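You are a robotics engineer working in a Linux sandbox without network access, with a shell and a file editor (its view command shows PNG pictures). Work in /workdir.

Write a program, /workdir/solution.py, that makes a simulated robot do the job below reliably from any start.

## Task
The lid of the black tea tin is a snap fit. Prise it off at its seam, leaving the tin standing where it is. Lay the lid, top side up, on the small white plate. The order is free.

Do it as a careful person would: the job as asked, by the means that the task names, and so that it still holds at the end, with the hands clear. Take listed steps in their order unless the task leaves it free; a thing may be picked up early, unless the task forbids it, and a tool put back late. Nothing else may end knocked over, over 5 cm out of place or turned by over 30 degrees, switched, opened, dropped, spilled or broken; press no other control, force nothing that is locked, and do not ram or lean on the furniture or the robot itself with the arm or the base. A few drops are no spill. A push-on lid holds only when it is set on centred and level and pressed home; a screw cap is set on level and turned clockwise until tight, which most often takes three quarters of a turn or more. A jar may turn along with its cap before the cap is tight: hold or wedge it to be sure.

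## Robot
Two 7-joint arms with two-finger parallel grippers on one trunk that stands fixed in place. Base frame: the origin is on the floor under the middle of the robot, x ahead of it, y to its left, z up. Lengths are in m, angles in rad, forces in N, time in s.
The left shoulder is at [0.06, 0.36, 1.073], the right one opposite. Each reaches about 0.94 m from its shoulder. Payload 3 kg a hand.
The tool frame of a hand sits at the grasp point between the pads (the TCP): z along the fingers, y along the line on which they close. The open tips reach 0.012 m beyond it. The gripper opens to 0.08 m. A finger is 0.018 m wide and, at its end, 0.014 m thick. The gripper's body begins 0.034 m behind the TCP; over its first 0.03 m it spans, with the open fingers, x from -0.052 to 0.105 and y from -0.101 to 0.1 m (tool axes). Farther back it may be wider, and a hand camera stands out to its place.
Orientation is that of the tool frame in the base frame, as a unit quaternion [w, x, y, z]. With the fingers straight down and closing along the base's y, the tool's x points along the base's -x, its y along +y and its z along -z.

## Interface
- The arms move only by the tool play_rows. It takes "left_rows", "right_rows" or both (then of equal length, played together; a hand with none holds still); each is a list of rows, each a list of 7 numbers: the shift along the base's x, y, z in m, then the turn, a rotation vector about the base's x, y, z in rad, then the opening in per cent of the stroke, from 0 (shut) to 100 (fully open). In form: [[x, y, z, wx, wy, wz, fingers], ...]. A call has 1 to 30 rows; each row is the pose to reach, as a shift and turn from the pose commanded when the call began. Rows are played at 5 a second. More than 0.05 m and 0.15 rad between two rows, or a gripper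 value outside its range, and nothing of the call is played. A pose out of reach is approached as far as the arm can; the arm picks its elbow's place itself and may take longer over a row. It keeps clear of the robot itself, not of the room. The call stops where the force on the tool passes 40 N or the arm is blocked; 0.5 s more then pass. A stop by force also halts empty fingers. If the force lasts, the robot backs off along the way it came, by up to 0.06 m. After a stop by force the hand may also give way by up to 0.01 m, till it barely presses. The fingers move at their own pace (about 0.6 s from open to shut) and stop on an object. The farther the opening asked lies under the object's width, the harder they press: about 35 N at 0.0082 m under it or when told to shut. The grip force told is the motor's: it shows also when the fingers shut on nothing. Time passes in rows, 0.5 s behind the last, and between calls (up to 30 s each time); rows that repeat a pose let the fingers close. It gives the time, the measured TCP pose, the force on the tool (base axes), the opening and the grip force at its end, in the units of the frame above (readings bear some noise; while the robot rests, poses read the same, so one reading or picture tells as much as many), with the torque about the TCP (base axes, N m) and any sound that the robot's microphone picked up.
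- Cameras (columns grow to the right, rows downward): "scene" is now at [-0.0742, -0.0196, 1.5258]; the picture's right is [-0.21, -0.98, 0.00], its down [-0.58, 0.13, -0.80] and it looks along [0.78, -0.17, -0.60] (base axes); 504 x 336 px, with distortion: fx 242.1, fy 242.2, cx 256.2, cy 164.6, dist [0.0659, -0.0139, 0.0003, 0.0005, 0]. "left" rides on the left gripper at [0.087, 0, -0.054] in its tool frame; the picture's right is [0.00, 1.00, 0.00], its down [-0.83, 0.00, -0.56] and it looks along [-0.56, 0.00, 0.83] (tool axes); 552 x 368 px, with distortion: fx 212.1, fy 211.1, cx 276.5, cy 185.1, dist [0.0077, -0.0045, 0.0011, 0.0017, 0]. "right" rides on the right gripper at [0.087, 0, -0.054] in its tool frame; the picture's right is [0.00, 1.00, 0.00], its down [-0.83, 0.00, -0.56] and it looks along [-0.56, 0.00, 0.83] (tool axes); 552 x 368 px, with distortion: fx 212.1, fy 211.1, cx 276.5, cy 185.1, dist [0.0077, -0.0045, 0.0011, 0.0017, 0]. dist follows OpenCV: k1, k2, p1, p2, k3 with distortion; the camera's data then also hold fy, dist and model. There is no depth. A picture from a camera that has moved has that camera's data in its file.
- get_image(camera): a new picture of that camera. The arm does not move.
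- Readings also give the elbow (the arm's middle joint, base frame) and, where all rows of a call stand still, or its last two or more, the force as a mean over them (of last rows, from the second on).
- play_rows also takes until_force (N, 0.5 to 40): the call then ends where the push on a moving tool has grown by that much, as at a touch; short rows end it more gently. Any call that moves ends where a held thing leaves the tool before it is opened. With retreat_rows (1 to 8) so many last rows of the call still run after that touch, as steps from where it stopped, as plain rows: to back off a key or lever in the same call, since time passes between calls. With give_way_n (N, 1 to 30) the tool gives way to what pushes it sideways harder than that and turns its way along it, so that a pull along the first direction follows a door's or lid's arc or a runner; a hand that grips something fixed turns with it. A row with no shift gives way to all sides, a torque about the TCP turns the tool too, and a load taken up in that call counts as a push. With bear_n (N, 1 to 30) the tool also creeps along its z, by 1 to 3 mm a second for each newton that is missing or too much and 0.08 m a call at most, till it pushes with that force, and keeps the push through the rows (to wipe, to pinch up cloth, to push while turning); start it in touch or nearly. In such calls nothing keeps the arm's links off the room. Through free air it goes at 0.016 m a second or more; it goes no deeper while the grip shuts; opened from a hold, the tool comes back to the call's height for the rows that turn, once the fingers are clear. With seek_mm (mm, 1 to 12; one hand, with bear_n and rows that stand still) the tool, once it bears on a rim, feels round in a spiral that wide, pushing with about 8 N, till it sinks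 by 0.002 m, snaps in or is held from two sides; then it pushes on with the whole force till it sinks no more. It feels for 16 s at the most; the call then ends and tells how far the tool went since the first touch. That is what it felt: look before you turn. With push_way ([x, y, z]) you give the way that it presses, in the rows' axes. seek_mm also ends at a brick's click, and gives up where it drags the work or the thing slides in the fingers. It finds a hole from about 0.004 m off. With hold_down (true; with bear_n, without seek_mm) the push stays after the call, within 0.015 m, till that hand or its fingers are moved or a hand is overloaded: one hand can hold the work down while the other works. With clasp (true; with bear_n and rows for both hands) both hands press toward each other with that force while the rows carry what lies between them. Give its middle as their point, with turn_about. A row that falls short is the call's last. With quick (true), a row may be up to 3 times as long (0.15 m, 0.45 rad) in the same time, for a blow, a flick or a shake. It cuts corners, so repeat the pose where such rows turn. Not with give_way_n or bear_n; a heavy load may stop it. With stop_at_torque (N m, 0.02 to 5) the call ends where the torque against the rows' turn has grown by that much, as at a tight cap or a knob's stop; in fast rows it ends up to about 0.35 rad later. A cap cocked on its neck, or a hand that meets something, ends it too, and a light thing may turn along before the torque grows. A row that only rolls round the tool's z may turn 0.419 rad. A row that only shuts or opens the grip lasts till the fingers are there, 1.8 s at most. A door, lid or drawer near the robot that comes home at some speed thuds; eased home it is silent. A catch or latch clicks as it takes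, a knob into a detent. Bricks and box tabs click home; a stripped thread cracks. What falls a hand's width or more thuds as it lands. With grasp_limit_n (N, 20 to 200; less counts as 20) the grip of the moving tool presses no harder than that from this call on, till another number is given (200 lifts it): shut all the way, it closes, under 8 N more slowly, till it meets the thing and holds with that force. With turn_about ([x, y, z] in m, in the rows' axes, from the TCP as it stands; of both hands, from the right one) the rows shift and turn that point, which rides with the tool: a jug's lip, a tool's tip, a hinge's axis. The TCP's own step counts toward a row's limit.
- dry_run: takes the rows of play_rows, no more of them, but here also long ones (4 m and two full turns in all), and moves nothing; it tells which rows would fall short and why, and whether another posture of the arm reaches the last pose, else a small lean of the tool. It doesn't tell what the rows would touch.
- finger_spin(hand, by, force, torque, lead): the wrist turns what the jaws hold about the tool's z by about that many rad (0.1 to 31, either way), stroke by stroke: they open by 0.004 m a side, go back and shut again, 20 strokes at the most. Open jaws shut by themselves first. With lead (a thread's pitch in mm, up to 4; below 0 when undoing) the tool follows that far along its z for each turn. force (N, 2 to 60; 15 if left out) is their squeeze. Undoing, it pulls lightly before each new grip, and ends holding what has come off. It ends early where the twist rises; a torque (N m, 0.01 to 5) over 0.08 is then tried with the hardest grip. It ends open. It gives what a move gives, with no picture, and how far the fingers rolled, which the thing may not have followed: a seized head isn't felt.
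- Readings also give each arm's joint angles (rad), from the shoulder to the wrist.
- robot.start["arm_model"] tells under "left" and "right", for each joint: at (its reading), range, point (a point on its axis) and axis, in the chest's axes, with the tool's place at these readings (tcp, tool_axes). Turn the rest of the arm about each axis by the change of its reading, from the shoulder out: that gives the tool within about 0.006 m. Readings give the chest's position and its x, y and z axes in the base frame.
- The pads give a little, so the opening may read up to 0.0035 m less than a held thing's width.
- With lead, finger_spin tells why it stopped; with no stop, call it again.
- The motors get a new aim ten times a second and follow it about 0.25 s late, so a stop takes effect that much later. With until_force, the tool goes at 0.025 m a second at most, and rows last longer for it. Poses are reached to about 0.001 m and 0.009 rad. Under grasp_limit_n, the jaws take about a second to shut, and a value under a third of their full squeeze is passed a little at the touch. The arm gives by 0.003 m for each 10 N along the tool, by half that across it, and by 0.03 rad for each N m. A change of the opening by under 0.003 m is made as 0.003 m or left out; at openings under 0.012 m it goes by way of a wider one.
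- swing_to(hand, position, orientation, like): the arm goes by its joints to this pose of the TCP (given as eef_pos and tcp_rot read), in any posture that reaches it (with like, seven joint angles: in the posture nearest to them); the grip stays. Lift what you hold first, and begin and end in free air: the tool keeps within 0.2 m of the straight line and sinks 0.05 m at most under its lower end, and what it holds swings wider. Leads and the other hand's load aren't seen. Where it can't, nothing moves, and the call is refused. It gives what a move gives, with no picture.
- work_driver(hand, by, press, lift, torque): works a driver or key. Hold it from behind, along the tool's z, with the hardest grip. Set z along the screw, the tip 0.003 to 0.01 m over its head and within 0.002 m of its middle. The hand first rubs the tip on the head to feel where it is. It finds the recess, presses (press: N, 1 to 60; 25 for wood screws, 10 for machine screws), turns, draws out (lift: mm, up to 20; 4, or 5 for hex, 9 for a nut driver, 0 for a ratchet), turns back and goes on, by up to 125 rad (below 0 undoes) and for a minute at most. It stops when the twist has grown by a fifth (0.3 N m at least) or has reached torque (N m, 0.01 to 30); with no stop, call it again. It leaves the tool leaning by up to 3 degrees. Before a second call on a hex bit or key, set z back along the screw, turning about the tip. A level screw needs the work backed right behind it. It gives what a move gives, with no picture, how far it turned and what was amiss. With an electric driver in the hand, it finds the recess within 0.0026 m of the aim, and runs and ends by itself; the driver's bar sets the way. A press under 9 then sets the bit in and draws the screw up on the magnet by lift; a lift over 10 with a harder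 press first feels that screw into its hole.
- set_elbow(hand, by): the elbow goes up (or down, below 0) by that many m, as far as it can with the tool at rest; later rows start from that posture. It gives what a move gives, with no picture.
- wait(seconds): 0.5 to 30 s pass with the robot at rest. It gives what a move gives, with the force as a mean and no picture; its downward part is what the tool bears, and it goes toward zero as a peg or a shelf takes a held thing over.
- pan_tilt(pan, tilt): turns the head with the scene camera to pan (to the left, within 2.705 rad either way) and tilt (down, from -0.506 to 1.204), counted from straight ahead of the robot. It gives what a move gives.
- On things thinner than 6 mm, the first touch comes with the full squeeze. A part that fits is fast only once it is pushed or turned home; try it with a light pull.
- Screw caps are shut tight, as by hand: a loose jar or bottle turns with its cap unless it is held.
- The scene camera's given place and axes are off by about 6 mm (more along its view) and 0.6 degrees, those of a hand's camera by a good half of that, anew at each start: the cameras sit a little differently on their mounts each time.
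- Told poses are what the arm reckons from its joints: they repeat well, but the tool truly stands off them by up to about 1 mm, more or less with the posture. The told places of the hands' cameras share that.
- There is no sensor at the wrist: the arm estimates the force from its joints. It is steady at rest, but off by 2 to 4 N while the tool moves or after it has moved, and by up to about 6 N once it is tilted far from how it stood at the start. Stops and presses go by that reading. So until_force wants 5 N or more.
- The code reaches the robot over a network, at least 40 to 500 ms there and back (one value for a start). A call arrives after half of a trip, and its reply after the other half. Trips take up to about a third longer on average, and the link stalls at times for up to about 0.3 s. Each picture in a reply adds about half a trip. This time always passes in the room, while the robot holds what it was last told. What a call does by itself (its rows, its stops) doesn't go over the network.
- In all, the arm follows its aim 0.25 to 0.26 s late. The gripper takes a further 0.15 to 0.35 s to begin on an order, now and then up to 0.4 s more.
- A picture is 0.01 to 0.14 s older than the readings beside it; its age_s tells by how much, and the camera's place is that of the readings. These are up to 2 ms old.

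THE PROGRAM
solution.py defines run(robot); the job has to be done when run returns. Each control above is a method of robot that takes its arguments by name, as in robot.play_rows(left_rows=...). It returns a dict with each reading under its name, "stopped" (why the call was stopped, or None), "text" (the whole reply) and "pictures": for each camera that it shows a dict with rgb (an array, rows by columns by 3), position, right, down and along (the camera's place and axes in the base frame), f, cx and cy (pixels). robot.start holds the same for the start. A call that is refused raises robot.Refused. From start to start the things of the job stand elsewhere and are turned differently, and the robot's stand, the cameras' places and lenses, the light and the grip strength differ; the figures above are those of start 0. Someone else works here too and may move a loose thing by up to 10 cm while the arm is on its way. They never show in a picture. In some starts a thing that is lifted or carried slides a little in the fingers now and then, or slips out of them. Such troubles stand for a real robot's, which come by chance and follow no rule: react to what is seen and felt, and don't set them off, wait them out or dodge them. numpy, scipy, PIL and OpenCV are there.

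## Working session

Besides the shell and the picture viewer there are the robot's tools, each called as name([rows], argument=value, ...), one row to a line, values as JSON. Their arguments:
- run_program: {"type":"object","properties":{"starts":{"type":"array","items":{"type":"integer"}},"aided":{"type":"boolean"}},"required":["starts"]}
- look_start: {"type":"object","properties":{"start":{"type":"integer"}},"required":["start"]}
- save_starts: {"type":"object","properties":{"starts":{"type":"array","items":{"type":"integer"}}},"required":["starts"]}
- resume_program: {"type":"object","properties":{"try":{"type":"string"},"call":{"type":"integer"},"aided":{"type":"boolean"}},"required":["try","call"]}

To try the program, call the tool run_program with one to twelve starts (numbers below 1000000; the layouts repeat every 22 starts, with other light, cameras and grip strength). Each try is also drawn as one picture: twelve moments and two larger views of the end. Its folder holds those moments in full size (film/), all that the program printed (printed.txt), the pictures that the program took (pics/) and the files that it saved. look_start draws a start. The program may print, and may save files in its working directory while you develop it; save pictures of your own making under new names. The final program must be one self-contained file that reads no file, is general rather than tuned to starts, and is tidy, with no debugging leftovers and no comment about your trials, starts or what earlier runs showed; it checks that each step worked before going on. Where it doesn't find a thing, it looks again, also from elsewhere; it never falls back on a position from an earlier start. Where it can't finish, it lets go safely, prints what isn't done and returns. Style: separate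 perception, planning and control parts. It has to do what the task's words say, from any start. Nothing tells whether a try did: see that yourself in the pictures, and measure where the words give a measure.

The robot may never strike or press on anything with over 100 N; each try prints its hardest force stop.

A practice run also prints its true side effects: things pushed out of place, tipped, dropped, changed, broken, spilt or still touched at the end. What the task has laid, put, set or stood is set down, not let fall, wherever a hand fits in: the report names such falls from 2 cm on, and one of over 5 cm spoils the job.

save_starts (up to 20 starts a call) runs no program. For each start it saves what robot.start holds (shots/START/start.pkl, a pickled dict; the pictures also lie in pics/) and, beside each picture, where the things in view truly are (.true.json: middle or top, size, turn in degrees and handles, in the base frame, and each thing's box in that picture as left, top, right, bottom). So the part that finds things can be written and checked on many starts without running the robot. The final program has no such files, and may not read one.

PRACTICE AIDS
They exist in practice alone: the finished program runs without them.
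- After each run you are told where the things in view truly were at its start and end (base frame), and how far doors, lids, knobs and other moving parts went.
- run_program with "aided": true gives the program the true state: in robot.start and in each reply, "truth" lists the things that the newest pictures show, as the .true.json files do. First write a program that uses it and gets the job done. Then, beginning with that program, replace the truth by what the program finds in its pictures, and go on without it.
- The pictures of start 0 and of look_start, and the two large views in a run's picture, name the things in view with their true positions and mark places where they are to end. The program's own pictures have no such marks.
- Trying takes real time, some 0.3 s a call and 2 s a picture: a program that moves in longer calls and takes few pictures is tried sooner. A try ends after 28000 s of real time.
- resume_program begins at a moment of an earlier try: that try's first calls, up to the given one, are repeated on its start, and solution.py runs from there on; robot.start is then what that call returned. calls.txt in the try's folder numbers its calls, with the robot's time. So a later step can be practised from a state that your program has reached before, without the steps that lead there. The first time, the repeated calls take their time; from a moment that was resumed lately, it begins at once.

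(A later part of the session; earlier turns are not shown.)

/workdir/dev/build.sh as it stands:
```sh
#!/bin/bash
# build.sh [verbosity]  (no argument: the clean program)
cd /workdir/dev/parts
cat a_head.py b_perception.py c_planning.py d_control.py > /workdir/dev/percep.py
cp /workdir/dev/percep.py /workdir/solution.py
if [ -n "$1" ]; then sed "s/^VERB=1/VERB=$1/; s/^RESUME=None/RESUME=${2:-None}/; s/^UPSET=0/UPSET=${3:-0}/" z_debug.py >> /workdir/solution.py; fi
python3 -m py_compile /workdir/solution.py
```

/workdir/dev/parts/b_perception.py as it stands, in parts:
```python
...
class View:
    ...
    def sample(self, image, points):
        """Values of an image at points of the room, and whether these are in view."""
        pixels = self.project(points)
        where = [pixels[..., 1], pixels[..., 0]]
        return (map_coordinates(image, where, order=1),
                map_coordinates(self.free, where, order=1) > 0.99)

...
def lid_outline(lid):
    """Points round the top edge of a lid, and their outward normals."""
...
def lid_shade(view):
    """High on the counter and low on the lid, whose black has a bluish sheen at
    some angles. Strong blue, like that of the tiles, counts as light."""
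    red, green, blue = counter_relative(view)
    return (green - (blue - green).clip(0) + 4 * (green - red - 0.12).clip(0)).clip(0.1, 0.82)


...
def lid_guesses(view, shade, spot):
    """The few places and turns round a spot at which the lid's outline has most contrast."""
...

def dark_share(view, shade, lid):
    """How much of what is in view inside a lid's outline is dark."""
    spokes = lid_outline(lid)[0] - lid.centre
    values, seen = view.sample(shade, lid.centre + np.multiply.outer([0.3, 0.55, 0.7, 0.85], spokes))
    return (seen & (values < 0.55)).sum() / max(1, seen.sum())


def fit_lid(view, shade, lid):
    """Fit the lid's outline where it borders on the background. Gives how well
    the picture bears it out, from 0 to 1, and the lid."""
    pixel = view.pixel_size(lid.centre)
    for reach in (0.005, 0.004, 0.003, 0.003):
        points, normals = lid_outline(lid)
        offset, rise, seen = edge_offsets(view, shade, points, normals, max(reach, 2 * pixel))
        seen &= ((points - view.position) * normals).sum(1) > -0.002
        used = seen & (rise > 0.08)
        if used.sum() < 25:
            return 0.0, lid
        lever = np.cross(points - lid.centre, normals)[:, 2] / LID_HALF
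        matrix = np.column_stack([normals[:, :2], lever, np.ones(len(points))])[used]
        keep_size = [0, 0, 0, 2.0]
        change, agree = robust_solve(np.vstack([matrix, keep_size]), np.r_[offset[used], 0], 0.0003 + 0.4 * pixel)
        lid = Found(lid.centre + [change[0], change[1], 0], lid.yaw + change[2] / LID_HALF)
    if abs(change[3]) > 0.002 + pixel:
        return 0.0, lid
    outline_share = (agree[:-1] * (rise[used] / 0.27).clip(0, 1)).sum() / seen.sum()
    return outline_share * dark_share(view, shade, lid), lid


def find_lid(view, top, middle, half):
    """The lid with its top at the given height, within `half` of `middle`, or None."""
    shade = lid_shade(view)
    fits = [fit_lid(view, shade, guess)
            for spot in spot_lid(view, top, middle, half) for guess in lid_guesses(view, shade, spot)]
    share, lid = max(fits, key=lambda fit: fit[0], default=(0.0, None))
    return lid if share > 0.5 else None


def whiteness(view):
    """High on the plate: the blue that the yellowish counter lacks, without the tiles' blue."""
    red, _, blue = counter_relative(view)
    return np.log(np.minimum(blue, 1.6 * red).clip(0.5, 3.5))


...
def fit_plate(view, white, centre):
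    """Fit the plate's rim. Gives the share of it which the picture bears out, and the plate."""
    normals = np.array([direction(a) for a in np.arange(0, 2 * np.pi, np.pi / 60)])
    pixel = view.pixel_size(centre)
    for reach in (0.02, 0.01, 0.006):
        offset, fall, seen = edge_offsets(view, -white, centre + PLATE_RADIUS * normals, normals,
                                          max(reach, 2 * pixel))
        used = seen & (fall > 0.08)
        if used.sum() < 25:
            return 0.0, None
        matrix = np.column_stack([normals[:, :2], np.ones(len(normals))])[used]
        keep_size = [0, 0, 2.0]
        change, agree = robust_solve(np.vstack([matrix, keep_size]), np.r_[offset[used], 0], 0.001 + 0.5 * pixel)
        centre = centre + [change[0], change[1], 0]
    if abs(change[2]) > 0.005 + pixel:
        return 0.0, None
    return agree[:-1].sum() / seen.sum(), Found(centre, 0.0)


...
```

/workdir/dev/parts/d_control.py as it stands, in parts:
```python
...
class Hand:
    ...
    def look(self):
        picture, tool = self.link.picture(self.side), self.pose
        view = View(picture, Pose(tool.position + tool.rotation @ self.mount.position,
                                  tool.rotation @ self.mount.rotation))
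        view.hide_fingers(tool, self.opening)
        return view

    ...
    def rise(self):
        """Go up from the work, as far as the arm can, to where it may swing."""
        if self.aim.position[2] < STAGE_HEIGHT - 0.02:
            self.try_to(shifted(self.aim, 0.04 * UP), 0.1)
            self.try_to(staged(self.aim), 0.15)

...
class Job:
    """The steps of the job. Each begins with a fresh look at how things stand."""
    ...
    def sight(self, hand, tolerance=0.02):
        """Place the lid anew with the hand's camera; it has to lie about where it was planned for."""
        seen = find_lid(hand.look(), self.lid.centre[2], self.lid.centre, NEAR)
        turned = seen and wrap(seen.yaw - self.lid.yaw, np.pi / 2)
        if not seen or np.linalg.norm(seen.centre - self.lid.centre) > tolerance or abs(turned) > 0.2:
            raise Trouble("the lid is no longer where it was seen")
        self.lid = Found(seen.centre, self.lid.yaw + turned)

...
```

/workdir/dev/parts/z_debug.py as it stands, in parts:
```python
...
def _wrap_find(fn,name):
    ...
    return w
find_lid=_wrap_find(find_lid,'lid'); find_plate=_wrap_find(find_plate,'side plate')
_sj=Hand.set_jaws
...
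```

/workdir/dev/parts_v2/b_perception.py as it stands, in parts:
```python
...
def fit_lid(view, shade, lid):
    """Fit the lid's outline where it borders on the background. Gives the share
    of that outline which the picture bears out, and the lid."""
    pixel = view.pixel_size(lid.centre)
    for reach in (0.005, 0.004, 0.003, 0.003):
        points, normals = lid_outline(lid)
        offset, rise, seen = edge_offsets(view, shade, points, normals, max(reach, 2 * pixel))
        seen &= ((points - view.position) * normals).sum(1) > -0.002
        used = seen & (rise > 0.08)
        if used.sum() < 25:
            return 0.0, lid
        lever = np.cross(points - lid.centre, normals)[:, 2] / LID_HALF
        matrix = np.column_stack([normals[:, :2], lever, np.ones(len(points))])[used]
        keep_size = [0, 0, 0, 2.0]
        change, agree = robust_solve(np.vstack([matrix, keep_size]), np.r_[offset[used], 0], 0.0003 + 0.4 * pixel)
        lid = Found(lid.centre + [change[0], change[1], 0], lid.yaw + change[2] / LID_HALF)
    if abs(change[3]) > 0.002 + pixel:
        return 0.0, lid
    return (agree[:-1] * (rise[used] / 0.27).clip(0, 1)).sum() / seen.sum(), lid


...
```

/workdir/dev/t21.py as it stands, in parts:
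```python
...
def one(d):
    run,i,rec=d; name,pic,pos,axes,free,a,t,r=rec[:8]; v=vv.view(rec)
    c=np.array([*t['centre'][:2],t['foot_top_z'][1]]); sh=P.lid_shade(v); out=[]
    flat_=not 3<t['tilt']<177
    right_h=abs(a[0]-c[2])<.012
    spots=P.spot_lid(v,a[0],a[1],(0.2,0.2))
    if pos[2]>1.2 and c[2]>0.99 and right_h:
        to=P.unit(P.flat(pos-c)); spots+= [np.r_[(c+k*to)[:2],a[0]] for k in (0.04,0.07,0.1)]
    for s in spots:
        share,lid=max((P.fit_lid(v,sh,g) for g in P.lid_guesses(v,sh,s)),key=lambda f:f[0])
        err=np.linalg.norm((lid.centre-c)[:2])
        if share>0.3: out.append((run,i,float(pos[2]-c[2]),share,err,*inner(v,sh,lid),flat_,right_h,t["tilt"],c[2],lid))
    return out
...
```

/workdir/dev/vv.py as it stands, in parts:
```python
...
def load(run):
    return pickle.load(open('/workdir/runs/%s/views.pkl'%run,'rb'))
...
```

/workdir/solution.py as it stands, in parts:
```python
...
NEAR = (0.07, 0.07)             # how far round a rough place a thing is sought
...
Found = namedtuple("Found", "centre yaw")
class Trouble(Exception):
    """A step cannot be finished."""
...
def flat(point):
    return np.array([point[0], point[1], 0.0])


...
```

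View /workdir/pics/vv.png

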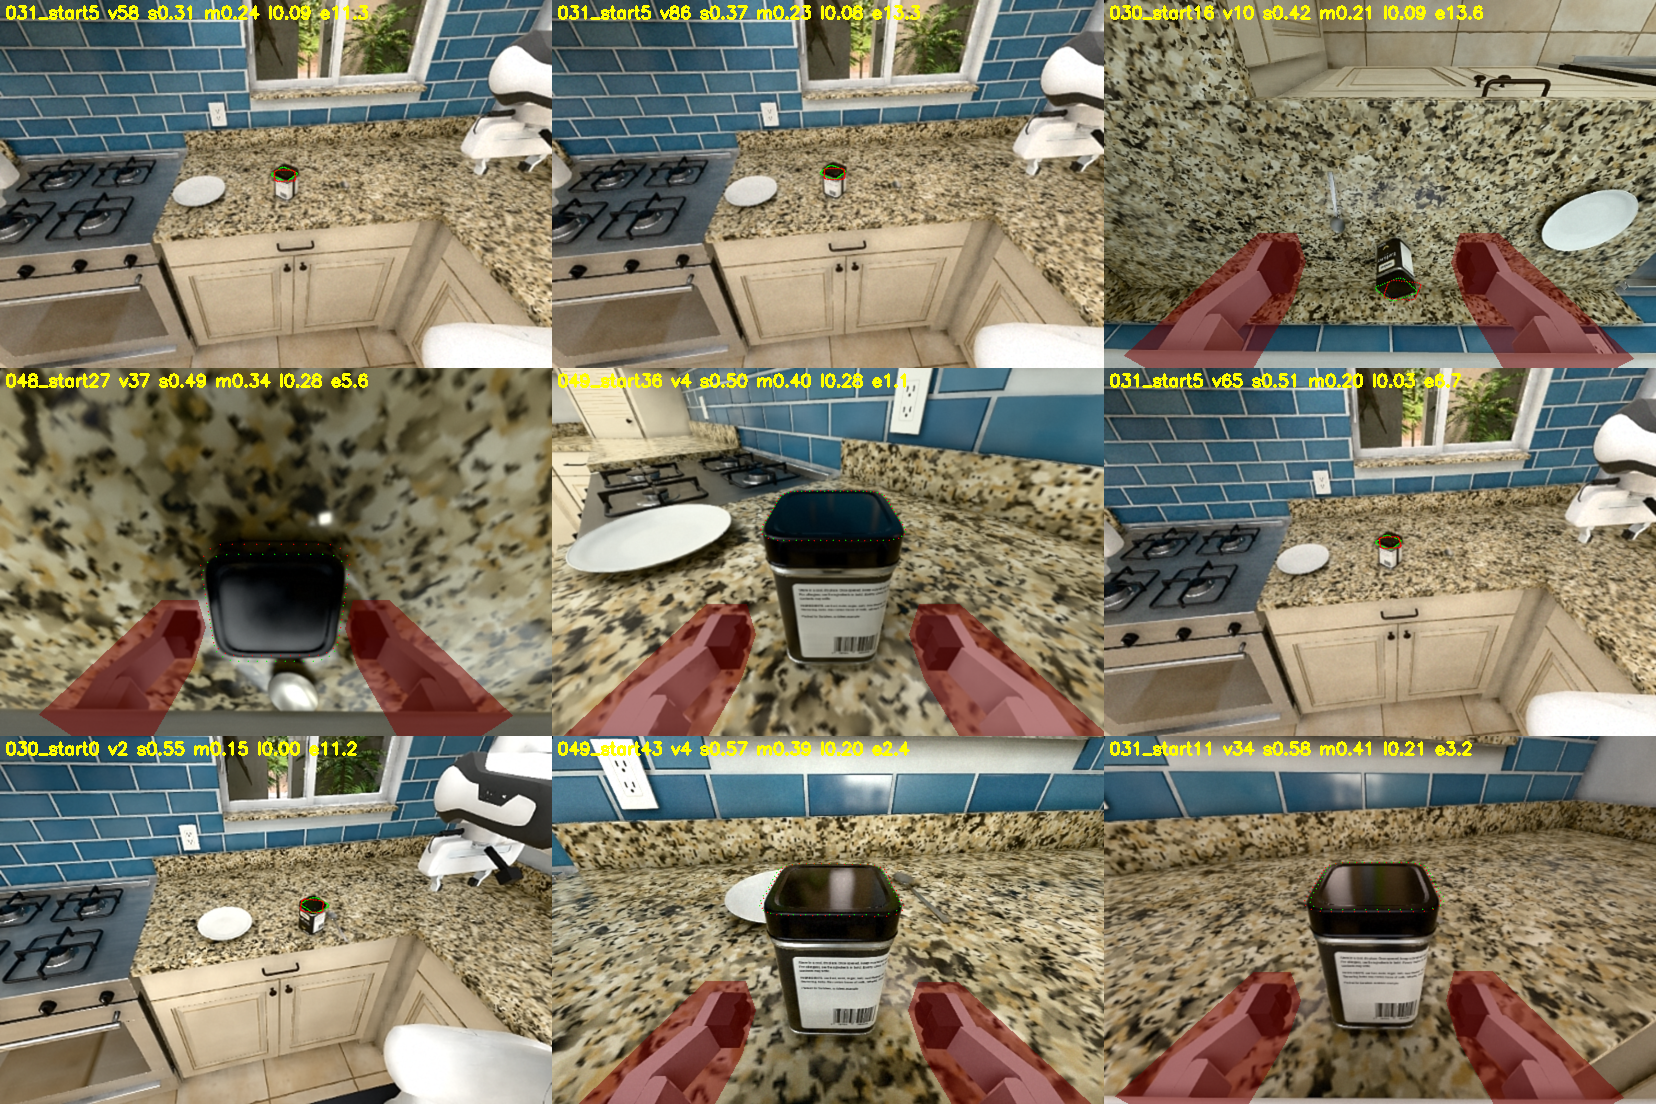

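```bash
cd /workdir; python3 - <<'E'
def sub(path, old, new):
    s=open(path).read(); assert s.count(old)==1,(path,old,s.count(old)); open(path,'w').write(s.replace(old,new))
B='dev/parts/b_perception.py'; D='dev/parts/d_control.py'
s=open(B).read()
a=s.index('def dark_share'); b=s.index('def fit_lid'); dark=s[a:b]; s=s[:a]+s[b:]
s=s.replace('def find_lid(',dark+'def find_lid('); open(B,'w').write(s)
sub(B,'''Gives how well
    the picture bears it out, from 0 to 1, and the lid."""''','''Gives the share
    of that outline which the picture bears out, and the lid."""''')
sub(B,'''    outline_share = (agree[:-1] * (rise[used] / 0.27).clip(0, 1)).sum() / seen.sum()
    return outline_share * dark_share(view, shade, lid), lid
''','''    return (agree[:-1] * (rise[used] / 0.27).clip(0, 1)).sum() / seen.sum(), lid
''')
E
dev/build.sh; cd dev; sed -i 's/c\[2\],lid))/c[2],lid,float(axes[2,2]),len(pic["rgb"])))/' t21.py; OMP_NUM_THREADS=1 python3 t21.py;  python3 - <<'E'
import pickle,numpy as np,percep
R=[r for r in pickle.load(open('/tmp/R21.pkl','rb')) if r[14]==368]
def best(G):
    b={}
    for r in G:
        k=(r[0],r[1])
        if k not in b or r[3]>b[k][3]: b[k]=r
    return list(b.values())
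T=best([r for r in R if r[4]<0.015 and r[9]])
surv=lambda r: abs(r[13]+0.83)<0.02 and r[2]>0.24
for nm,G in (('survey on tin',[r for r in T if surv(r) and r[11]>.99]),('survey low',[r for r in T if surv(r) and r[11]<.99]),('far sight',[r for r in T if not surv(r) and r[2]>.2]),('near sight',[r for r in T if .07<r[2]<=.2]),('last prise sight',[r for r in T if r[2]<=.07]),('false survey',[r for r in R if surv(r) and r[9] and 0.025<r[4]<.2 and r[3]>.45])):
    print(nm,len(G),'share',np.round(np.percentile([r[3] for r in G],[0,1,5,25,50,100]),2),'light',np.round(np.percentile([r[6] for r in G],[0,5,25,50,95,99,100]),2))
for r in sorted([r for r in R if surv(r) and r[9] and 0.025<r[4]<.2 and r[3]>.5],key=lambda r:r[6])[:10]: print(r[0],r[1],np.round(r[2:8],2))
E
```

```text
survey on tin 154 share [0.46 0.72 0.81 0.88 0.93 1.  ] light [0.   0.   0.   0.   0.   0.   0.09]
survey low 143 share [0.7  0.73 0.82 0.98 1.   1.  ] light [0. 0. 0. 0. 0. 0. 0.]
far sight 170 share [0.73 0.77 0.79 0.91 0.94 1.  ] light [0. 0. 0. 0. 0. 0. 0.]
near sight 272 share [0.59 0.64 0.74 0.84 0.9  1.  ] light [0.   0.   0.   0.   0.01 0.08 0.28]
last prise sight 69 share [0.61 0.62 0.64 0.69 0.74 0.92] light [0.   0.   0.   0.   0.17 0.26 0.28]
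false survey 14 share [0.46 0.46 0.46 0.51 0.54 0.69] light [0.32 0.39 0.54 0.55 0.81 0.82 0.82]
030_start16 10 [0.27 0.69 0.12 0.48 0.43 1.  ]
050_start52 16 [0.26 0.54 0.11 0.55 0.54 1.  ]
050_start52 16 [0.26 0.53 0.11 0.55 0.54 1.  ]
050_start52 40 [0.26 0.6  0.11 0.54 0.55 1.  ]
050_start52 4 [0.26 0.58 0.11 0.55 0.55 1.  ]
050_start52 1 [0.26 0.54 0.11 0.55 0.55 1.  ]
050_start52 4 [0.26 0.56 0.11 0.55 0.55 1.  ]
050_start52 40 [0.26 0.56 0.11 0.55 0.56 1.  ]
036_start21 6 [0.27 0.54 0.09 0.69 0.76 1.  ]
031_start7 62 [0.27 0.52 0.11 0.7  0.82 1.  ]
```

```bash
cd /workdir; python3 - <<'E'
def sub(path, old, new):
    s=open(path).read(); assert s.count(old)==1,(path,old,s.count(old)); open(path,'w').write(s.replace(old,new))
B='dev/parts/b_perception.py'; D='dev/parts/d_control.py'
s=open(B).read()
a=s.index('def dark_share'); b=s.index('def whiteness')
s=s[:a]+'''def lid_fits(view, shade, top, middle, half, least):
    """The lids with their top at a given height, within `half` of `middle`, of whose
    outline the picture bears out at least a given share. The best comes first."""
    fits = [fit_lid(view, shade, guess)
            for spot in spot_lid(view, top, middle, half) for guess in lid_guesses(view, shade, spot)]
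    return [lid for share, lid in sorted(fits, key=lambda fit: -fit[0]) if share > least]


def dark_share(view, shade, lid):
    """How much of what is in view inside a lid's outline is dark."""
    spokes = lid_outline(lid)[0] - lid.centre
    values, seen = view.sample(shade, lid.centre + np.multiply.outer([0.3, 0.55, 0.7, 0.85], spokes))
    return (seen & (values < 0.55)).sum() / max(1, seen.sum())


def find_lid(view, top, middle, half):
    """The lid as seen from above, with its top at a given height, or None."""
    shade = lid_shade(view)
    lids = lid_fits(view, shade, top, middle, half, 0.5)
    return next((lid for lid in lids if dark_share(view, shade, lid) > 0.75), None)


def track_lid(view, lid):
    """A known lid in a new picture, or None. Only its outline counts, since from
    close by its top mirrors the room."""
    return next(iter(lid_fits(view, lid_shade(view), lid.centre[2], lid.centre, NEAR, 0.4)), None)


'''+s[b:]
open(B,'w').write(s)
sub(D,'find_lid(hand.look(), self.lid.centre[2], self.lid.centre, NEAR)','track_lid(hand.look(), self.lid)')
sub('dev/parts/z_debug.py',"find_lid=_wrap_find(find_lid,'lid');","_tl=track_lid; _tw=_wrap_find(lambda v,top,mid,half:_tl(v,Found(mid,0)),'lid'); track_lid=lambda v,l:_tw(v,l.centre[2],l.centre,NEAR)\nfind_lid=_wrap_find(find_lid,'lid');")
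E
dev/build.sh 2; cat >> solution.py <<'E'

_sv=Job.survey; _K=[0]
def _fs(self):
    _sv(self); _K[0]+=1
    if _K[0]==1:
        self.lid=Found(self.lid.centre+[-0.03,0.06,0],self.lid.yaw); self.plan.tin=flat(self.lid.centre)
    if _K[0]==3:
        self.lid=Found(self.lid.centre+[0.02,-0.05,0],self.lid.yaw); self.plan.tin=flat(self.lid.centre)
    if _K[0]==5:
        self.plan.plate=self.plan.plate+[-0.05,0.07,0]
Job.survey=_fs
_sd=Job.straddle
def _fsd(self,hand,hold):
    r=_sd(self,hand,hold)
    if _K[0]==4: raise Trouble('faked')
    return r
Job.straddle=_fsd
E
```

```text
(no output)
```

run_program(starts=[49,50,52,55], aided=true)

```text
start 49: the program ran to its end; ended at 236 s after 128 calls; force stops 0; side effects: none; picture: runs/051_start49/film.png
truly, at the start (base frame, m): tea tin middle [0.727, -0.117, 0.946], turned 135.0 degrees; lid middle [0.727, -0.117, 0.997], turned 135.0 degrees; side plate middle [0.789, 0.239, 0.9], turned -178.0 degrees; table spoon middle [0.706, -0.352, 0.895], turned -90.0 degrees; gas range oven dial middle [0.555, 0.447, 0.803], turned to 0.0 degrees (shut 0.0, open 260.0)
truly, at the end (base frame, m): tea tin middle [0.727, -0.117, 0.946], turned 135.0 degrees; lid middle [0.784, 0.239, 0.905], turned 171.0 degrees; side plate middle [0.789, 0.239, 0.9], turned -178.0 degrees
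truly, parts that move: gas range oven dial turns from 0 (shut) to 260 (open) degrees: 0 at the start, 0 to 0 on the way, 0 at the end; pot cabinet drawer slides from 0 (shut) to 390 (open) mm: 0 at the start, 0 to 0 on the way, 0 at the end; gas range front right knob turns from 0 (shut) to 160 (open) degrees: 0 at the start, 0 to 0 on the way, 0 at the end
troubles 3

start 50: the program ran to its end; ended at 335 s after 175 calls; force stops 0; side effects: none; picture: runs/051_start50/film.png
truly, at the start (base frame, m): tea tin middle [0.81, -0.063, 0.946], turned 23.0 degrees; lid middle [0.81, -0.063, 0.997], turned 23.0 degrees; side plate middle [0.688, 0.249, 0.9], turned 93.0 degrees; table spoon middle [0.802, -0.196, 0.895], turned -90.0 degrees; pot cabinet drawer middle [0.762, -0.118, 0.762], slid to 0.0 (shut 0.0, open 0.39)
truly, at the end (base frame, m): tea tin middle [0.811, -0.062, 0.946], turned 23.0 degrees; lid middle [0.687, 0.248, 0.905], turned -10.0 degrees; side plate middle [0.688, 0.249, 0.9], turned 93.0 degrees
truly, parts that move: pot cabinet drawer slides from 0 (shut) to 390 (open) mm: 0 at the start, 0 to 0 on the way, 0 at the end; gas range oven dial turns from 0 (shut) to 260 (open) degrees: 0 at the start, 0 to 0 on the way, 0 at the end; gas range front right knob turns from 0 (shut) to 160 (open) degrees: 0 at the start, 0 to 0 on the way, 0 at the end
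troubles 4

start 52: the program ran to its end; ended at 301 s after 147 calls; force stops 0; side effects: none; picture: runs/051_start52/film.png
truly, at the start (base frame, m): tea tin middle [0.817, -0.173, 0.946], turned -123.0 degrees; lid middle [0.817, -0.173, 0.997], turned -123.0 degrees; side plate middle [0.944, 0.137, 0.9], turned -72.0 degrees; table spoon middle [0.802, -0.304, 0.895], turned -90.0 degrees
truly, at the end (base frame, m): tea tin middle [0.818, -0.174, 0.946], turned -122.0 degrees; lid middle [0.939, 0.138, 0.905], turned -105.0 degrees; side plate middle [0.944, 0.137, 0.9], turned -72.0 degrees
truly, parts that move: pot cabinet drawer slides from 0 (shut) to 390 (open) mm: 0 at the start, 0 to 0 on the way, 0 at the end; gas range oven dial turns from 0 (shut) to 260 (open) degrees: 0 at the start, 0 to 0 on the way, 0 at the end
troubles 3

start 55: the program ran to its end; ended at 250 s after 129 calls; force stops 0; side effects: none; picture: runs/051_start55/film.png
truly, at the start (base frame, m): tea tin middle [0.723, -0.128, 0.946], turned 149.0 degrees; lid middle [0.723, -0.128, 0.997], turned 149.0 degrees; side plate middle [0.689, 0.185, 0.9], turned -47.0 degrees
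truly, at the end (base frame, m): tea tin middle [0.722, -0.129, 0.946], turned 149.0 degrees; lid middle [0.683, 0.185, 0.905], turned 164.0 degrees; side plate middle [0.689, 0.185, 0.9], turned -47.0 degrees
truly, parts that move: pot cabinet drawer slides from 0 (shut) to 390 (open) mm: 0 at the start, 0 to 0 on the way, 0 at the end; gas range oven dial turns from 0 (shut) to 260 (open) degrees: 0 at the start, 0 to 0 on the way, 0 at the end; gas range front right knob turns from 0 (shut) to 160 (open) degrees: 0 at the start, 0 to 0 on the way, 0 at the end
troubles 3
```

```bash
cd /workdir; for s in 50 52; do echo == $s; grep -E "stage|!!|none|touch|left the|plate camz [01]\.[0-1]" runs/051_start$s/log.txt | head -40 | cut -c1-130; done
```

```text
== 50
#8 stage prise left heading -67 pitch -0 side_up top t16 lid(810 -63 988-1006 y23 t0)
  #11 !! Trouble ('the lid is no longer where it was seen',)
#19 stage prise left heading -67 pitch -0 side_up top t38 lid(810 -63 988-1006 y23 t0)
#48 stage carry right heading 23 pitch 63 side_up top t87 lid(811 -62 989-1007 y23 t0)
  #50 !! Trouble ('the lid is no longer where it was seen',)
#57 stage carry left heading 23 pitch 46 side_up top t109 lid(811 -62 989-1007 y23 t0)
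  #72 !! Trouble ('faked',)
  #84 v17 find lid camz 1.27: none
#101 stage carry left heading 23 pitch 46 side_up top t192 lid(811 -62 989-1007 y24 t0)
  #122 v22 find side plate camz 1.05: err 1.1 -0.7
  #123 t234 play_rows ['stopped in row 8 (left hand): the held thing left the tool; the commanded pose is now the measured one'] l
  #123 !! Trouble ('the left hand did not get where it should (stopped in row 8 (left hand): the held thing left the tool; the com
#132 stage feel left heading -10 pitch 80 side_up None t248 lid(675 255 896-914 y8 t0)
  #137 touch True tipz 0.9145 F [-1.2 -1.   0.7] lid(675 255 896-914 y8 t0)
#146 stage carry left heading 8 pitch 80 side_up top t282 lid(675 255 896-914 y8 t0)
  #162 v32 find side plate camz 1.01: err -0.9 0.0
  #164 touch True tipz 0.9112 F [ 0.2 -0.8  1.7] lid(687 248 896-914 y-10 t0)
== 52
  #8 v1 find lid camz 1.27: none
#10 stage prise right heading 57 pitch -0 side_up top t21 lid(817 -173 988-1006 y-123 t0)
  #12 !! Trouble ('the lid is no longer where it was seen',)
  #20 v5 find lid camz 1.27: none
#22 stage prise right heading 57 pitch -0 side_up top t45 lid(817 -173 988-1006 y-123 t0)
  #52 v11 find lid camz 1.27: none
#54 stage carry right heading -32 pitch 80 side_up top t102 lid(818 -174 989-1007 y-121 t0)
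  #56 !! Trouble ('the lid is no longer where it was seen',)
  #63 v15 find lid camz 1.27: none
#65 stage carry left heading -31 pitch 38 side_up top t126 lid(818 -174 989-1007 y-121 t0)
  #80 !! Trouble ('faked',)
  #97 v21 find lid camz 1.27: none
  #102 v22 find lid camz 1.27: none
  #111 v23 find lid camz 1.27: none
#113 stage carry left heading -31 pitch 38 side_up top t228 lid(818 -174 989-1007 y-120 t0)
  #132 v28 find side plate camz 1.06: err -0.5 -1.1
  #134 v29 find side plate camz 1.05: err -0.7 -0.6
  #136 touch True tipz 0.9107 F [ 1.2 -0.6 -1.5] lid(939 138 896-914 y-105 t0)
```

```bash
cd /workdir; dev/build.sh; grep -c "_log\|pickle\|truth" solution.py; wc -l solution.py; awk 'length>120' solution.py | wc -l; md5sum solution.py
```

```text
0
1307 solution.py
0
4cbda25100aadd210967903a437fae0a  solution.py
```

run_program(starts=[1000,1001,1002,1003,1004,1005,1006,1007,1008,1009,1010,1011])

```text
start 1000: the program ran to its end; ended at 121 s after 70 calls; force stops 0; side effects: none; picture: runs/052_start1000/film.png
truly, at the start (base frame, m): tea tin middle [0.829, -0.031, 0.946], turned 54.0 degrees; lid middle [0.829, -0.031, 0.997], turned 54.0 degrees; side plate middle [0.842, 0.275, 0.9], turned 10.0 degrees; table spoon middle [0.802, -0.174, 0.895], turned -90.0 degrees; gas range oven dial middle [0.555, 0.447, 0.803], turned to 0.0 degrees (shut 0.0, open 260.0)
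truly, at the end (base frame, m): tea tin middle [0.829, -0.032, 0.946], turned 55.0 degrees; lid middle [0.841, 0.275, 0.905], turned 84.0 degrees; side plate middle [0.842, 0.275, 0.9], turned 10.0 degrees
truly, parts that move: gas range oven dial turns from 0 (shut) to 260 (open) degrees: 0 at the start, 0 to 0 on the way, 0 at the end; pot cabinet drawer slides from 0 (shut) to 390 (open) mm: 0 at the start, 0 to 0 on the way, 0 at the end; gas range front right knob turns from 0 (shut) to 160 (open) degrees: 0 at the start, 0 to 0 on the way, 0 at the end

start 1001: the program ran to its end; ended at 116 s after 70 calls; force stops 0; side effects: none; picture: runs/052_start1001/film.png
truly, at the start (base frame, m): tea tin middle [0.723, -0.128, 0.946], turned 149.0 degrees; lid middle [0.723, -0.128, 0.997], turned 149.0 degrees; side plate middle [0.689, 0.185, 0.9], turned -47.0 degrees
truly, at the end (base frame, m): tea tin middle [0.723, -0.128, 0.946], turned 149.0 degrees; lid middle [0.685, 0.185, 0.905], turned 165.0 degrees; side plate middle [0.689, 0.185, 0.9], turned -47.0 degrees
truly, parts that move: pot cabinet drawer slides from 0 (shut) to 390 (open) mm: 0 at the start, 0 to 0 on the way, 0 at the end; gas range oven dial turns from 0 (shut) to 260 (open) degrees: 0 at the start, 0 to 0 on the way, 0 at the end

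start 1002: the program ran to its end; ended at 264 s after 139 calls; force stops 0; side effects: toast plate was pushed out of place; picture: runs/052_start1002/film.png
truly, at the start (base frame, m): tea tin middle [0.677, -0.078, 0.946], turned 36.0 degrees; lid middle [0.677, -0.078, 0.997], turned 36.0 degrees; side plate middle [0.948, 0.119, 0.9], turned -134.0 degrees; gas range oven dial middle [0.555, 0.447, 0.803], turned to 0.0 degrees (shut 0.0, open 260.0)
truly, at the end (base frame, m): tea tin middle [0.677, -0.078, 0.946], turned 36.0 degrees; lid middle [0.955, 0.128, 0.918], turned -10.0 degrees; side plate middle [1.027, 0.165, 0.9], turned -127.0 degrees
truly, parts that move: gas range oven dial turns from 0 (shut) to 260 (open) degrees: 0 at the start, 0 to 0 on the way, 0 at the end; pot cabinet drawer slides from 0 (shut) to 390 (open) mm: 0 at the start, 0 to 0 on the way, 0 at the end
Not done: the lid is not laid on the plate; no hand reaches the lid where it lies.

start 1003: the program ran to its end; ended at 123 s after 69 calls; force stops 0; side effects: none; picture: runs/052_start1003/film.png
truly, at the start (base frame, m): tea tin middle [0.835, -0.183, 0.946], turned 73.0 degrees; lid middle [0.835, -0.183, 0.997], turned 73.0 degrees; side plate middle [0.803, 0.12, 0.9], turned 21.0 degrees
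truly, at the end (base frame, m): tea tin middle [0.835, -0.183, 0.946], turned 72.0 degrees; lid middle [0.803, 0.119, 0.905], turned 122.0 degrees; side plate middle [0.803, 0.12, 0.9], turned 21.0 degrees
truly, parts that move: pot cabinet drawer slides from 0 (shut) to 390 (open) mm: 0 at the start, 0 to 0 on the way, 0 at the end; gas range oven dial turns from 0 (shut) to 260 (open) degrees: 0 at the start, 0 to 0 on the way, 0 at the end

start 1004: the program ran to its end; ended at 133 s after 66 calls; force stops 0; side effects: none; picture: runs/052_start1004/film.png
truly, at the start (base frame, m): tea tin middle [0.785, -0.074, 0.946], turned -132.0 degrees; lid middle [0.785, -0.074, 0.997], turned -132.0 degrees; side plate middle [0.697, 0.211, 0.9], turned 125.0 degrees; table spoon middle [0.802, -0.321, 0.895], turned -90.0 degrees
truly, at the end (base frame, m): tea tin middle [0.785, -0.075, 0.946], turned -131.0 degrees; lid middle [0.697, 0.212, 0.905], turned -104.0 degrees; side plate middle [0.697, 0.211, 0.9], turned 125.0 degrees
truly, parts that move: pot cabinet drawer slides from 0 (shut) to 390 (open) mm: 0 at the start, 0 to 0 on the way, 0 at the end; gas range oven dial turns from 0 (shut) to 260 (open) degrees: 0 at the start, 0 to 0 on the way, 0 at the end; gas range front right knob turns from 0 (shut) to 160 (open) degrees: 0 at the start, 0 to 0 on the way, 0 at the end

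start 1005: the program ran to its end; ended at 187 s after 97 calls; force stops 0; side effects: none; picture: runs/052_start1005/film.png
truly, at the start (base frame, m): tea tin middle [0.804, -0.251, 0.946], turned 137.0 degrees; lid middle [0.804, -0.251, 0.997], turned 137.0 degrees; side plate middle [0.932, 0.117, 0.9], turned -53.0 degrees
truly, at the end (base frame, m): tea tin middle [0.804, -0.251, 0.946], turned 137.0 degrees; lid middle [0.936, 0.117, 0.905], turned 164.0 degrees; side plate middle [0.932, 0.117, 0.9], turned -53.0 degrees
truly, parts that move: pot cabinet drawer slides from 0 (shut) to 390 (open) mm: 0 at the start, 0 to 0 on the way, 0 at the end

start 1006: the program ran to its end; ended at 177 s after 103 calls; force stops 0; side effects: none; picture: runs/052_start1006/film.png
truly, at the start (base frame, m): tea tin middle [0.961, -0.273, 0.946], turned -53.0 degrees; lid middle [0.961, -0.273, 0.997], turned -53.0 degrees; side plate middle [0.845, 0.181, 0.9], turned 107.0 degrees
truly, at the end (base frame, m): tea tin middle [0.961, -0.273, 0.946], turned -54.0 degrees; lid middle [0.84, 0.18, 0.905], turned -13.0 degrees; side plate middle [0.845, 0.181, 0.9], turned 107.0 degrees
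truly, parts that move: pot cabinet drawer slides from 0 (shut) to 390 (open) mm: 0 at the start, 0 to 0 on the way, 0 at the end

start 1007: the program ran to its end; ended at 113 s after 64 calls; force stops 0; side effects: none; picture: runs/052_start1007/film.png
truly, at the start (base frame, m): tea tin middle [0.624, -0.212, 0.946], turned 108.0 degrees; lid middle [0.624, -0.212, 0.997], turned 108.0 degrees; side plate middle [0.832, -0.054, 0.9], turned -32.0 degrees
truly, at the end (base frame, m): tea tin middle [0.624, -0.212, 0.946], turned 110.0 degrees; lid middle [0.83, -0.054, 0.905], turned 112.0 degrees; side plate middle [0.832, -0.054, 0.9], turned -32.0 degrees
truly, parts that move: pot cabinet drawer slides from 0 (shut) to 390 (open) mm: 0 at the start, 0 to 0 on the way, 0 at the end

start 1008: the program ran to its end; ended at 119 s after 71 calls; force stops 0; side effects: none; picture: runs/052_start1008/film.png
truly, at the start (base frame, m): tea tin middle [0.79, -0.119, 0.946], turned -3.0 degrees; lid middle [0.79, -0.119, 0.997], turned -3.0 degrees; side plate middle [0.898, 0.292, 0.9], turned -146.0 degrees
truly, at the end (base frame, m): tea tin middle [0.79, -0.119, 0.946], turned -3.0 degrees; lid middle [0.897, 0.29, 0.905], turned -4.0 degrees; side plate middle [0.898, 0.292, 0.9], turned -146.0 degrees
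truly, parts that move: pot cabinet drawer slides from 0 (shut) to 390 (open) mm: 0 at the start, 0 to 0 on the way, 0 at the end; gas range oven dial turns from 0 (shut) to 260 (open) degrees: 0 at the start, 0 to 0 on the way, 0 at the end

start 1009: the program ran to its end; ended at 119 s after 71 calls; force stops 0; side effects: none; picture: runs/052_start1009/film.png
truly, at the start (base frame, m): tea tin middle [0.66, -0.231, 0.946], turned 140.0 degrees; lid middle [0.66, -0.231, 0.997], turned 140.0 degrees; side plate middle [0.808, 0.137, 0.9], turned -112.0 degrees; table spoon middle [0.698, -0.352, 0.895], turned -90.0 degrees
truly, at the end (base frame, m): tea tin middle [0.66, -0.232, 0.946], turned 140.0 degrees; lid middle [0.809, 0.139, 0.905], turned 164.0 degrees; side plate middle [0.808, 0.137, 0.9], turned -112.0 degrees
truly, parts that move: pot cabinet drawer slides from 0 (shut) to 390 (open) mm: 0 at the start, 0 to 0 on the way, 0 at the end; gas range oven dial turns from 0 (shut) to 260 (open) degrees: 0 at the start, 0 to 0 on the way, 0 at the end

start 1010: the program ran to its end; ended at 448 s after 224 calls; force stops 0; side effects: none; picture: runs/052_start1010/film.png
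truly, at the start (base frame, m): tea tin middle [0.805, -0.29, 0.946], turned 20.0 degrees; lid middle [0.805, -0.29, 0.997], turned 20.0 degrees; side plate middle [0.937, 0.215, 0.9], turned 50.0 degrees; table spoon middle [0.802, -0.405, 0.895], turned -90.0 degrees
truly, at the end (base frame, m): tea tin middle [0.805, -0.289, 0.946], turned 19.0 degrees; lid middle [0.983, 0.232, 0.905], turned -8.0 degrees; side plate middle [0.992, 0.231, 0.9], turned 49.0 degrees
truly, parts that move: pot cabinet drawer slides from 0 (shut) to 390 (open) mm: 0 at the start, 0 to 0 on the way, 0 at the end

start 1011: the program ran to its end; ended at 120 s after 66 calls; force stops 0; side effects: none; picture: runs/052_start1011/film.png
truly, at the start (base frame, m): tea tin middle [0.752, -0.17, 0.946], turned 172.0 degrees; lid middle [0.752, -0.17, 0.997], turned 172.0 degrees; side plate middle [0.954, -0.128, 0.9], turned -139.0 degrees
truly, at the end (base frame, m): tea tin middle [0.752, -0.169, 0.946], turned 171.0 degrees; lid middle [0.927, -0.136, 0.907], turned -166.0 degrees; side plate middle [0.954, -0.128, 0.9], turned -139.0 degrees
truly, parts that move: pot cabinet drawer slides from 0 (shut) to 390 (open) mm: 0 at the start, 0 to 0 on the way, 0 at the end
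```

```bash
cd /workdir/runs/052_start1002; ls . pics | head -80 | tr '\n' ' '; echo; cut -c1-170 calls.txt | sed -n '46,112p'
```

```text
.: calls.txt film film.png pics printed.txt solution.py  pics: 000_left.json 000_left.png 000_right.json 000_right.png 000_scene.json 000_scene.png 004_scene.json 004_scene.png 006_left.json 006_left.png 010_right.json 010_right.png 014_left.json 014_left.png 017_left.json 017_left.png 019_left.json 019_left.png 040_scene.json 040_scene.png 042_left.json 042_left.png 046_right.json 046_right.png 050_left.json 050_left.png 053_left.json 053_left.png 055_left.json 055_left.png 078_scene.json 078_scene.png 080_left.json 080_left.png 082_left.json 082_left.png 095_scene.json 095_scene.png 097_left.json 097_left.png 099_left.json 099_left.png 112_scene.json 112_scene.png 114_left.json 114_left.png 116_left.json 116_left.png 129_scene.json 129_scene.png 131_left.json 131_left.png 133_left.json 133_left.png 135_scene.json 135_scene.png 137_left.json 137_left.png 139_left.json 139_left.png 141_scene.json 141_scene.png 143_left.json 143_left.png 145_left.json 145_left.png 147_scene.json 147_scene.png 149_left.json 149_left.png 151_left.json 
46 81.2 s play_rows
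47 82.2 s play_rows
48 83.2 s play_rows
49 84.2 s play_rows
50 85.6 s play_rows
51 87.3 s play_rows
52 88.9 s play_rows
53 90.3 s play_rows
54 92.1 s play_rows
55 93.8 s play_rows
56 95.4 s play_rows
57 100.7 s play_rows
58 102.9 s play_rows
59 104.3 s play_rows
60 106.7 s play_rows
61 110.4 s swing_to
62 110.5 s get_image
63 114.0 s play_rows
64 114.1 s get_image
65 115.5 s play_rows
66 115.6 s get_image
67 120.6 s swing_to
68 123.2 s play_rows
69 126.4 s play_rows
70 129.4 s play_rows
71 133.1 s play_rows
72 134.4 s play_rows
73 137.0 s play_rows
74 139.6 s play_rows
75 143.2 s swing_to
76 143.2 s get_image
77 146.8 s play_rows
78 146.9 s get_image
79 148.2 s play_rows
80 148.2 s get_image
81 153.3 s swing_to
82 155.7 s play_rows
83 158.8 s play_rows
84 161.8 s play_rows
85 167.8 s play_rows
86 169.2 s play_rows
87 171.8 s play_rows
88 174.1 s play_rows
89 177.8 s swing_to
90 177.9 s get_image
91 181.4 s play_rows
92 181.5 s get_image
93 182.7 s play_rows
94 182.8 s get_image
95 188.8 s swing_to
96 191.4 s play_rows
97 194.8 s play_rows
98 197.8 s play_rows
99 202.8 s play_rows
100 204.2 s play_rows
101 206.7 s play_rows
102 208.9 s play_rows
103 213.6 s swing_to
104 213.7 s get_image
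105 216.9 s play_rows
106 217.0 s get_image
107 218.3 s play_rows
108 218.3 s get_image
109 221.9 s play_rows
110 222.0 s get_image
111 225.4 s play_rows
112 225.4 s get_image
```

View /workdir/runs/052_start1002/film.png

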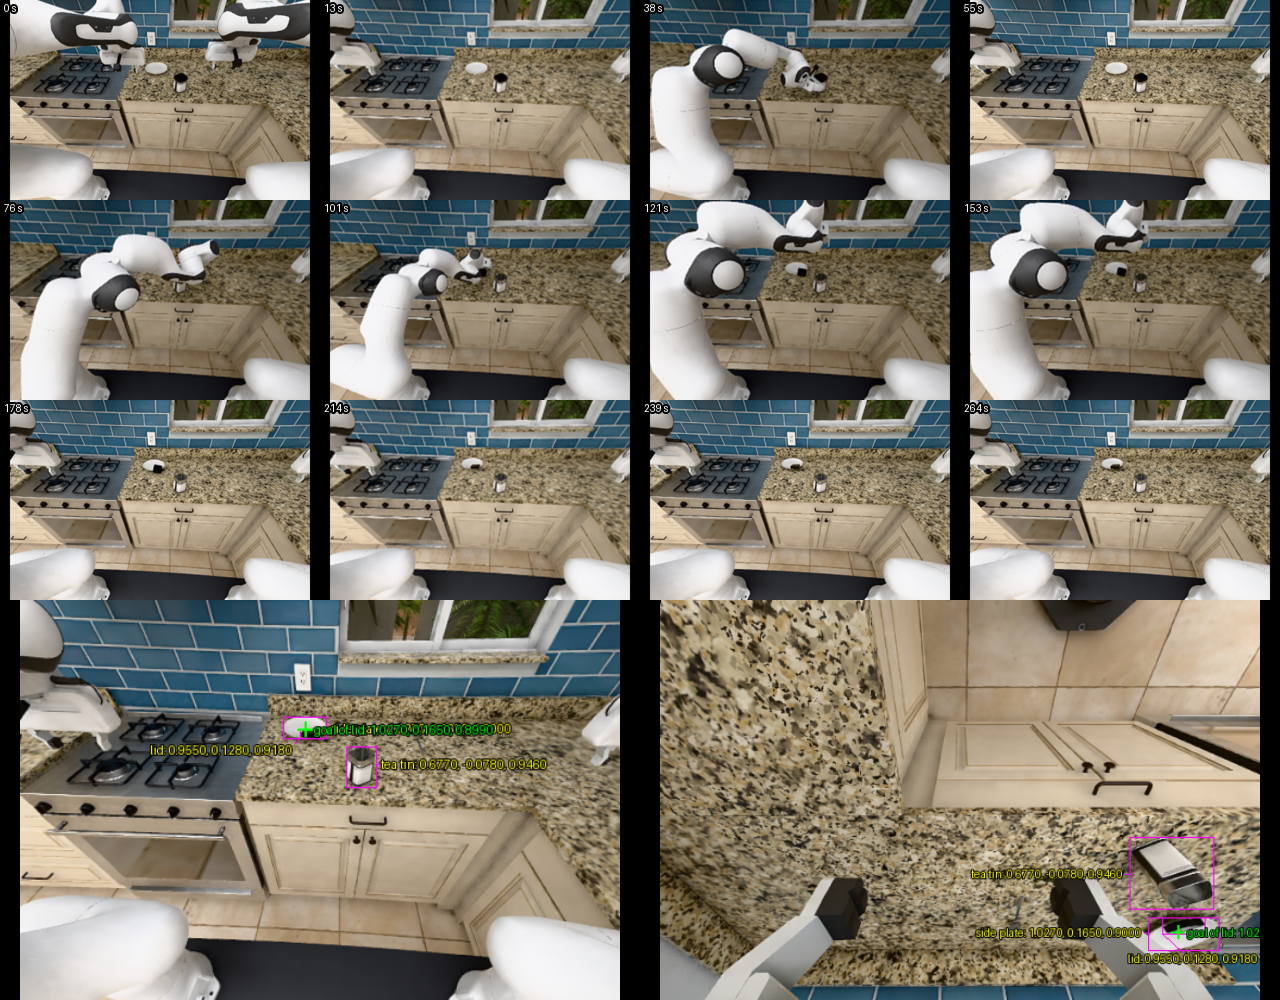

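```bash
cd /workdir/runs; ls 052_start1010/pics/*.png | xargs -n1 basename | tr '\n' ' '; python3 - <<'E'
import cv2,numpy as np
def crop(f):
    im=cv2.imread(f); c=im[130:330,150:410]; c=cv2.resize(c,None,fx=1.6,fy=1.6,interpolation=cv2.INTER_CUBIC); cv2.putText(c,f[4:13]+f[-13:-4],(4,16),0,.55,(0,255,255),2); return c
A=[crop('052_start1002/pics/%03d_left.png'%i) for i in (82,99,116,133)]
cv2.imwrite('/workdir/pics/n1002.png',np.hstack(A))
E
```

```text
000_left.png 000_right.png 000_scene.png 004_scene.png 006_left.png 010_right.png 013_right.png 015_right.png 017_right.png 039_scene.png 041_left.png 045_right.png 048_right.png 050_right.png 053_right.png 080_scene.png 082_left.png 085_left.png 087_left.png 090_left.png 092_left.png 114_scene.png 116_left.png 118_left.png 131_scene.png 133_left.png 135_left.png 138_left.png 140_left.png 142_left.png 163_scene.png 165_left.png 167_left.png 179_scene.png 181_left.png 183_left.png 185_left.png 191_left.png 193_left.png 212_scene.png 214_left.png 216_left.png 227_scene.png 229_left.png 231_left.png 233_left.png 235_left.png 237_left.png 248_left.png 257_scene.png 259_left.png 261_left.png 
```

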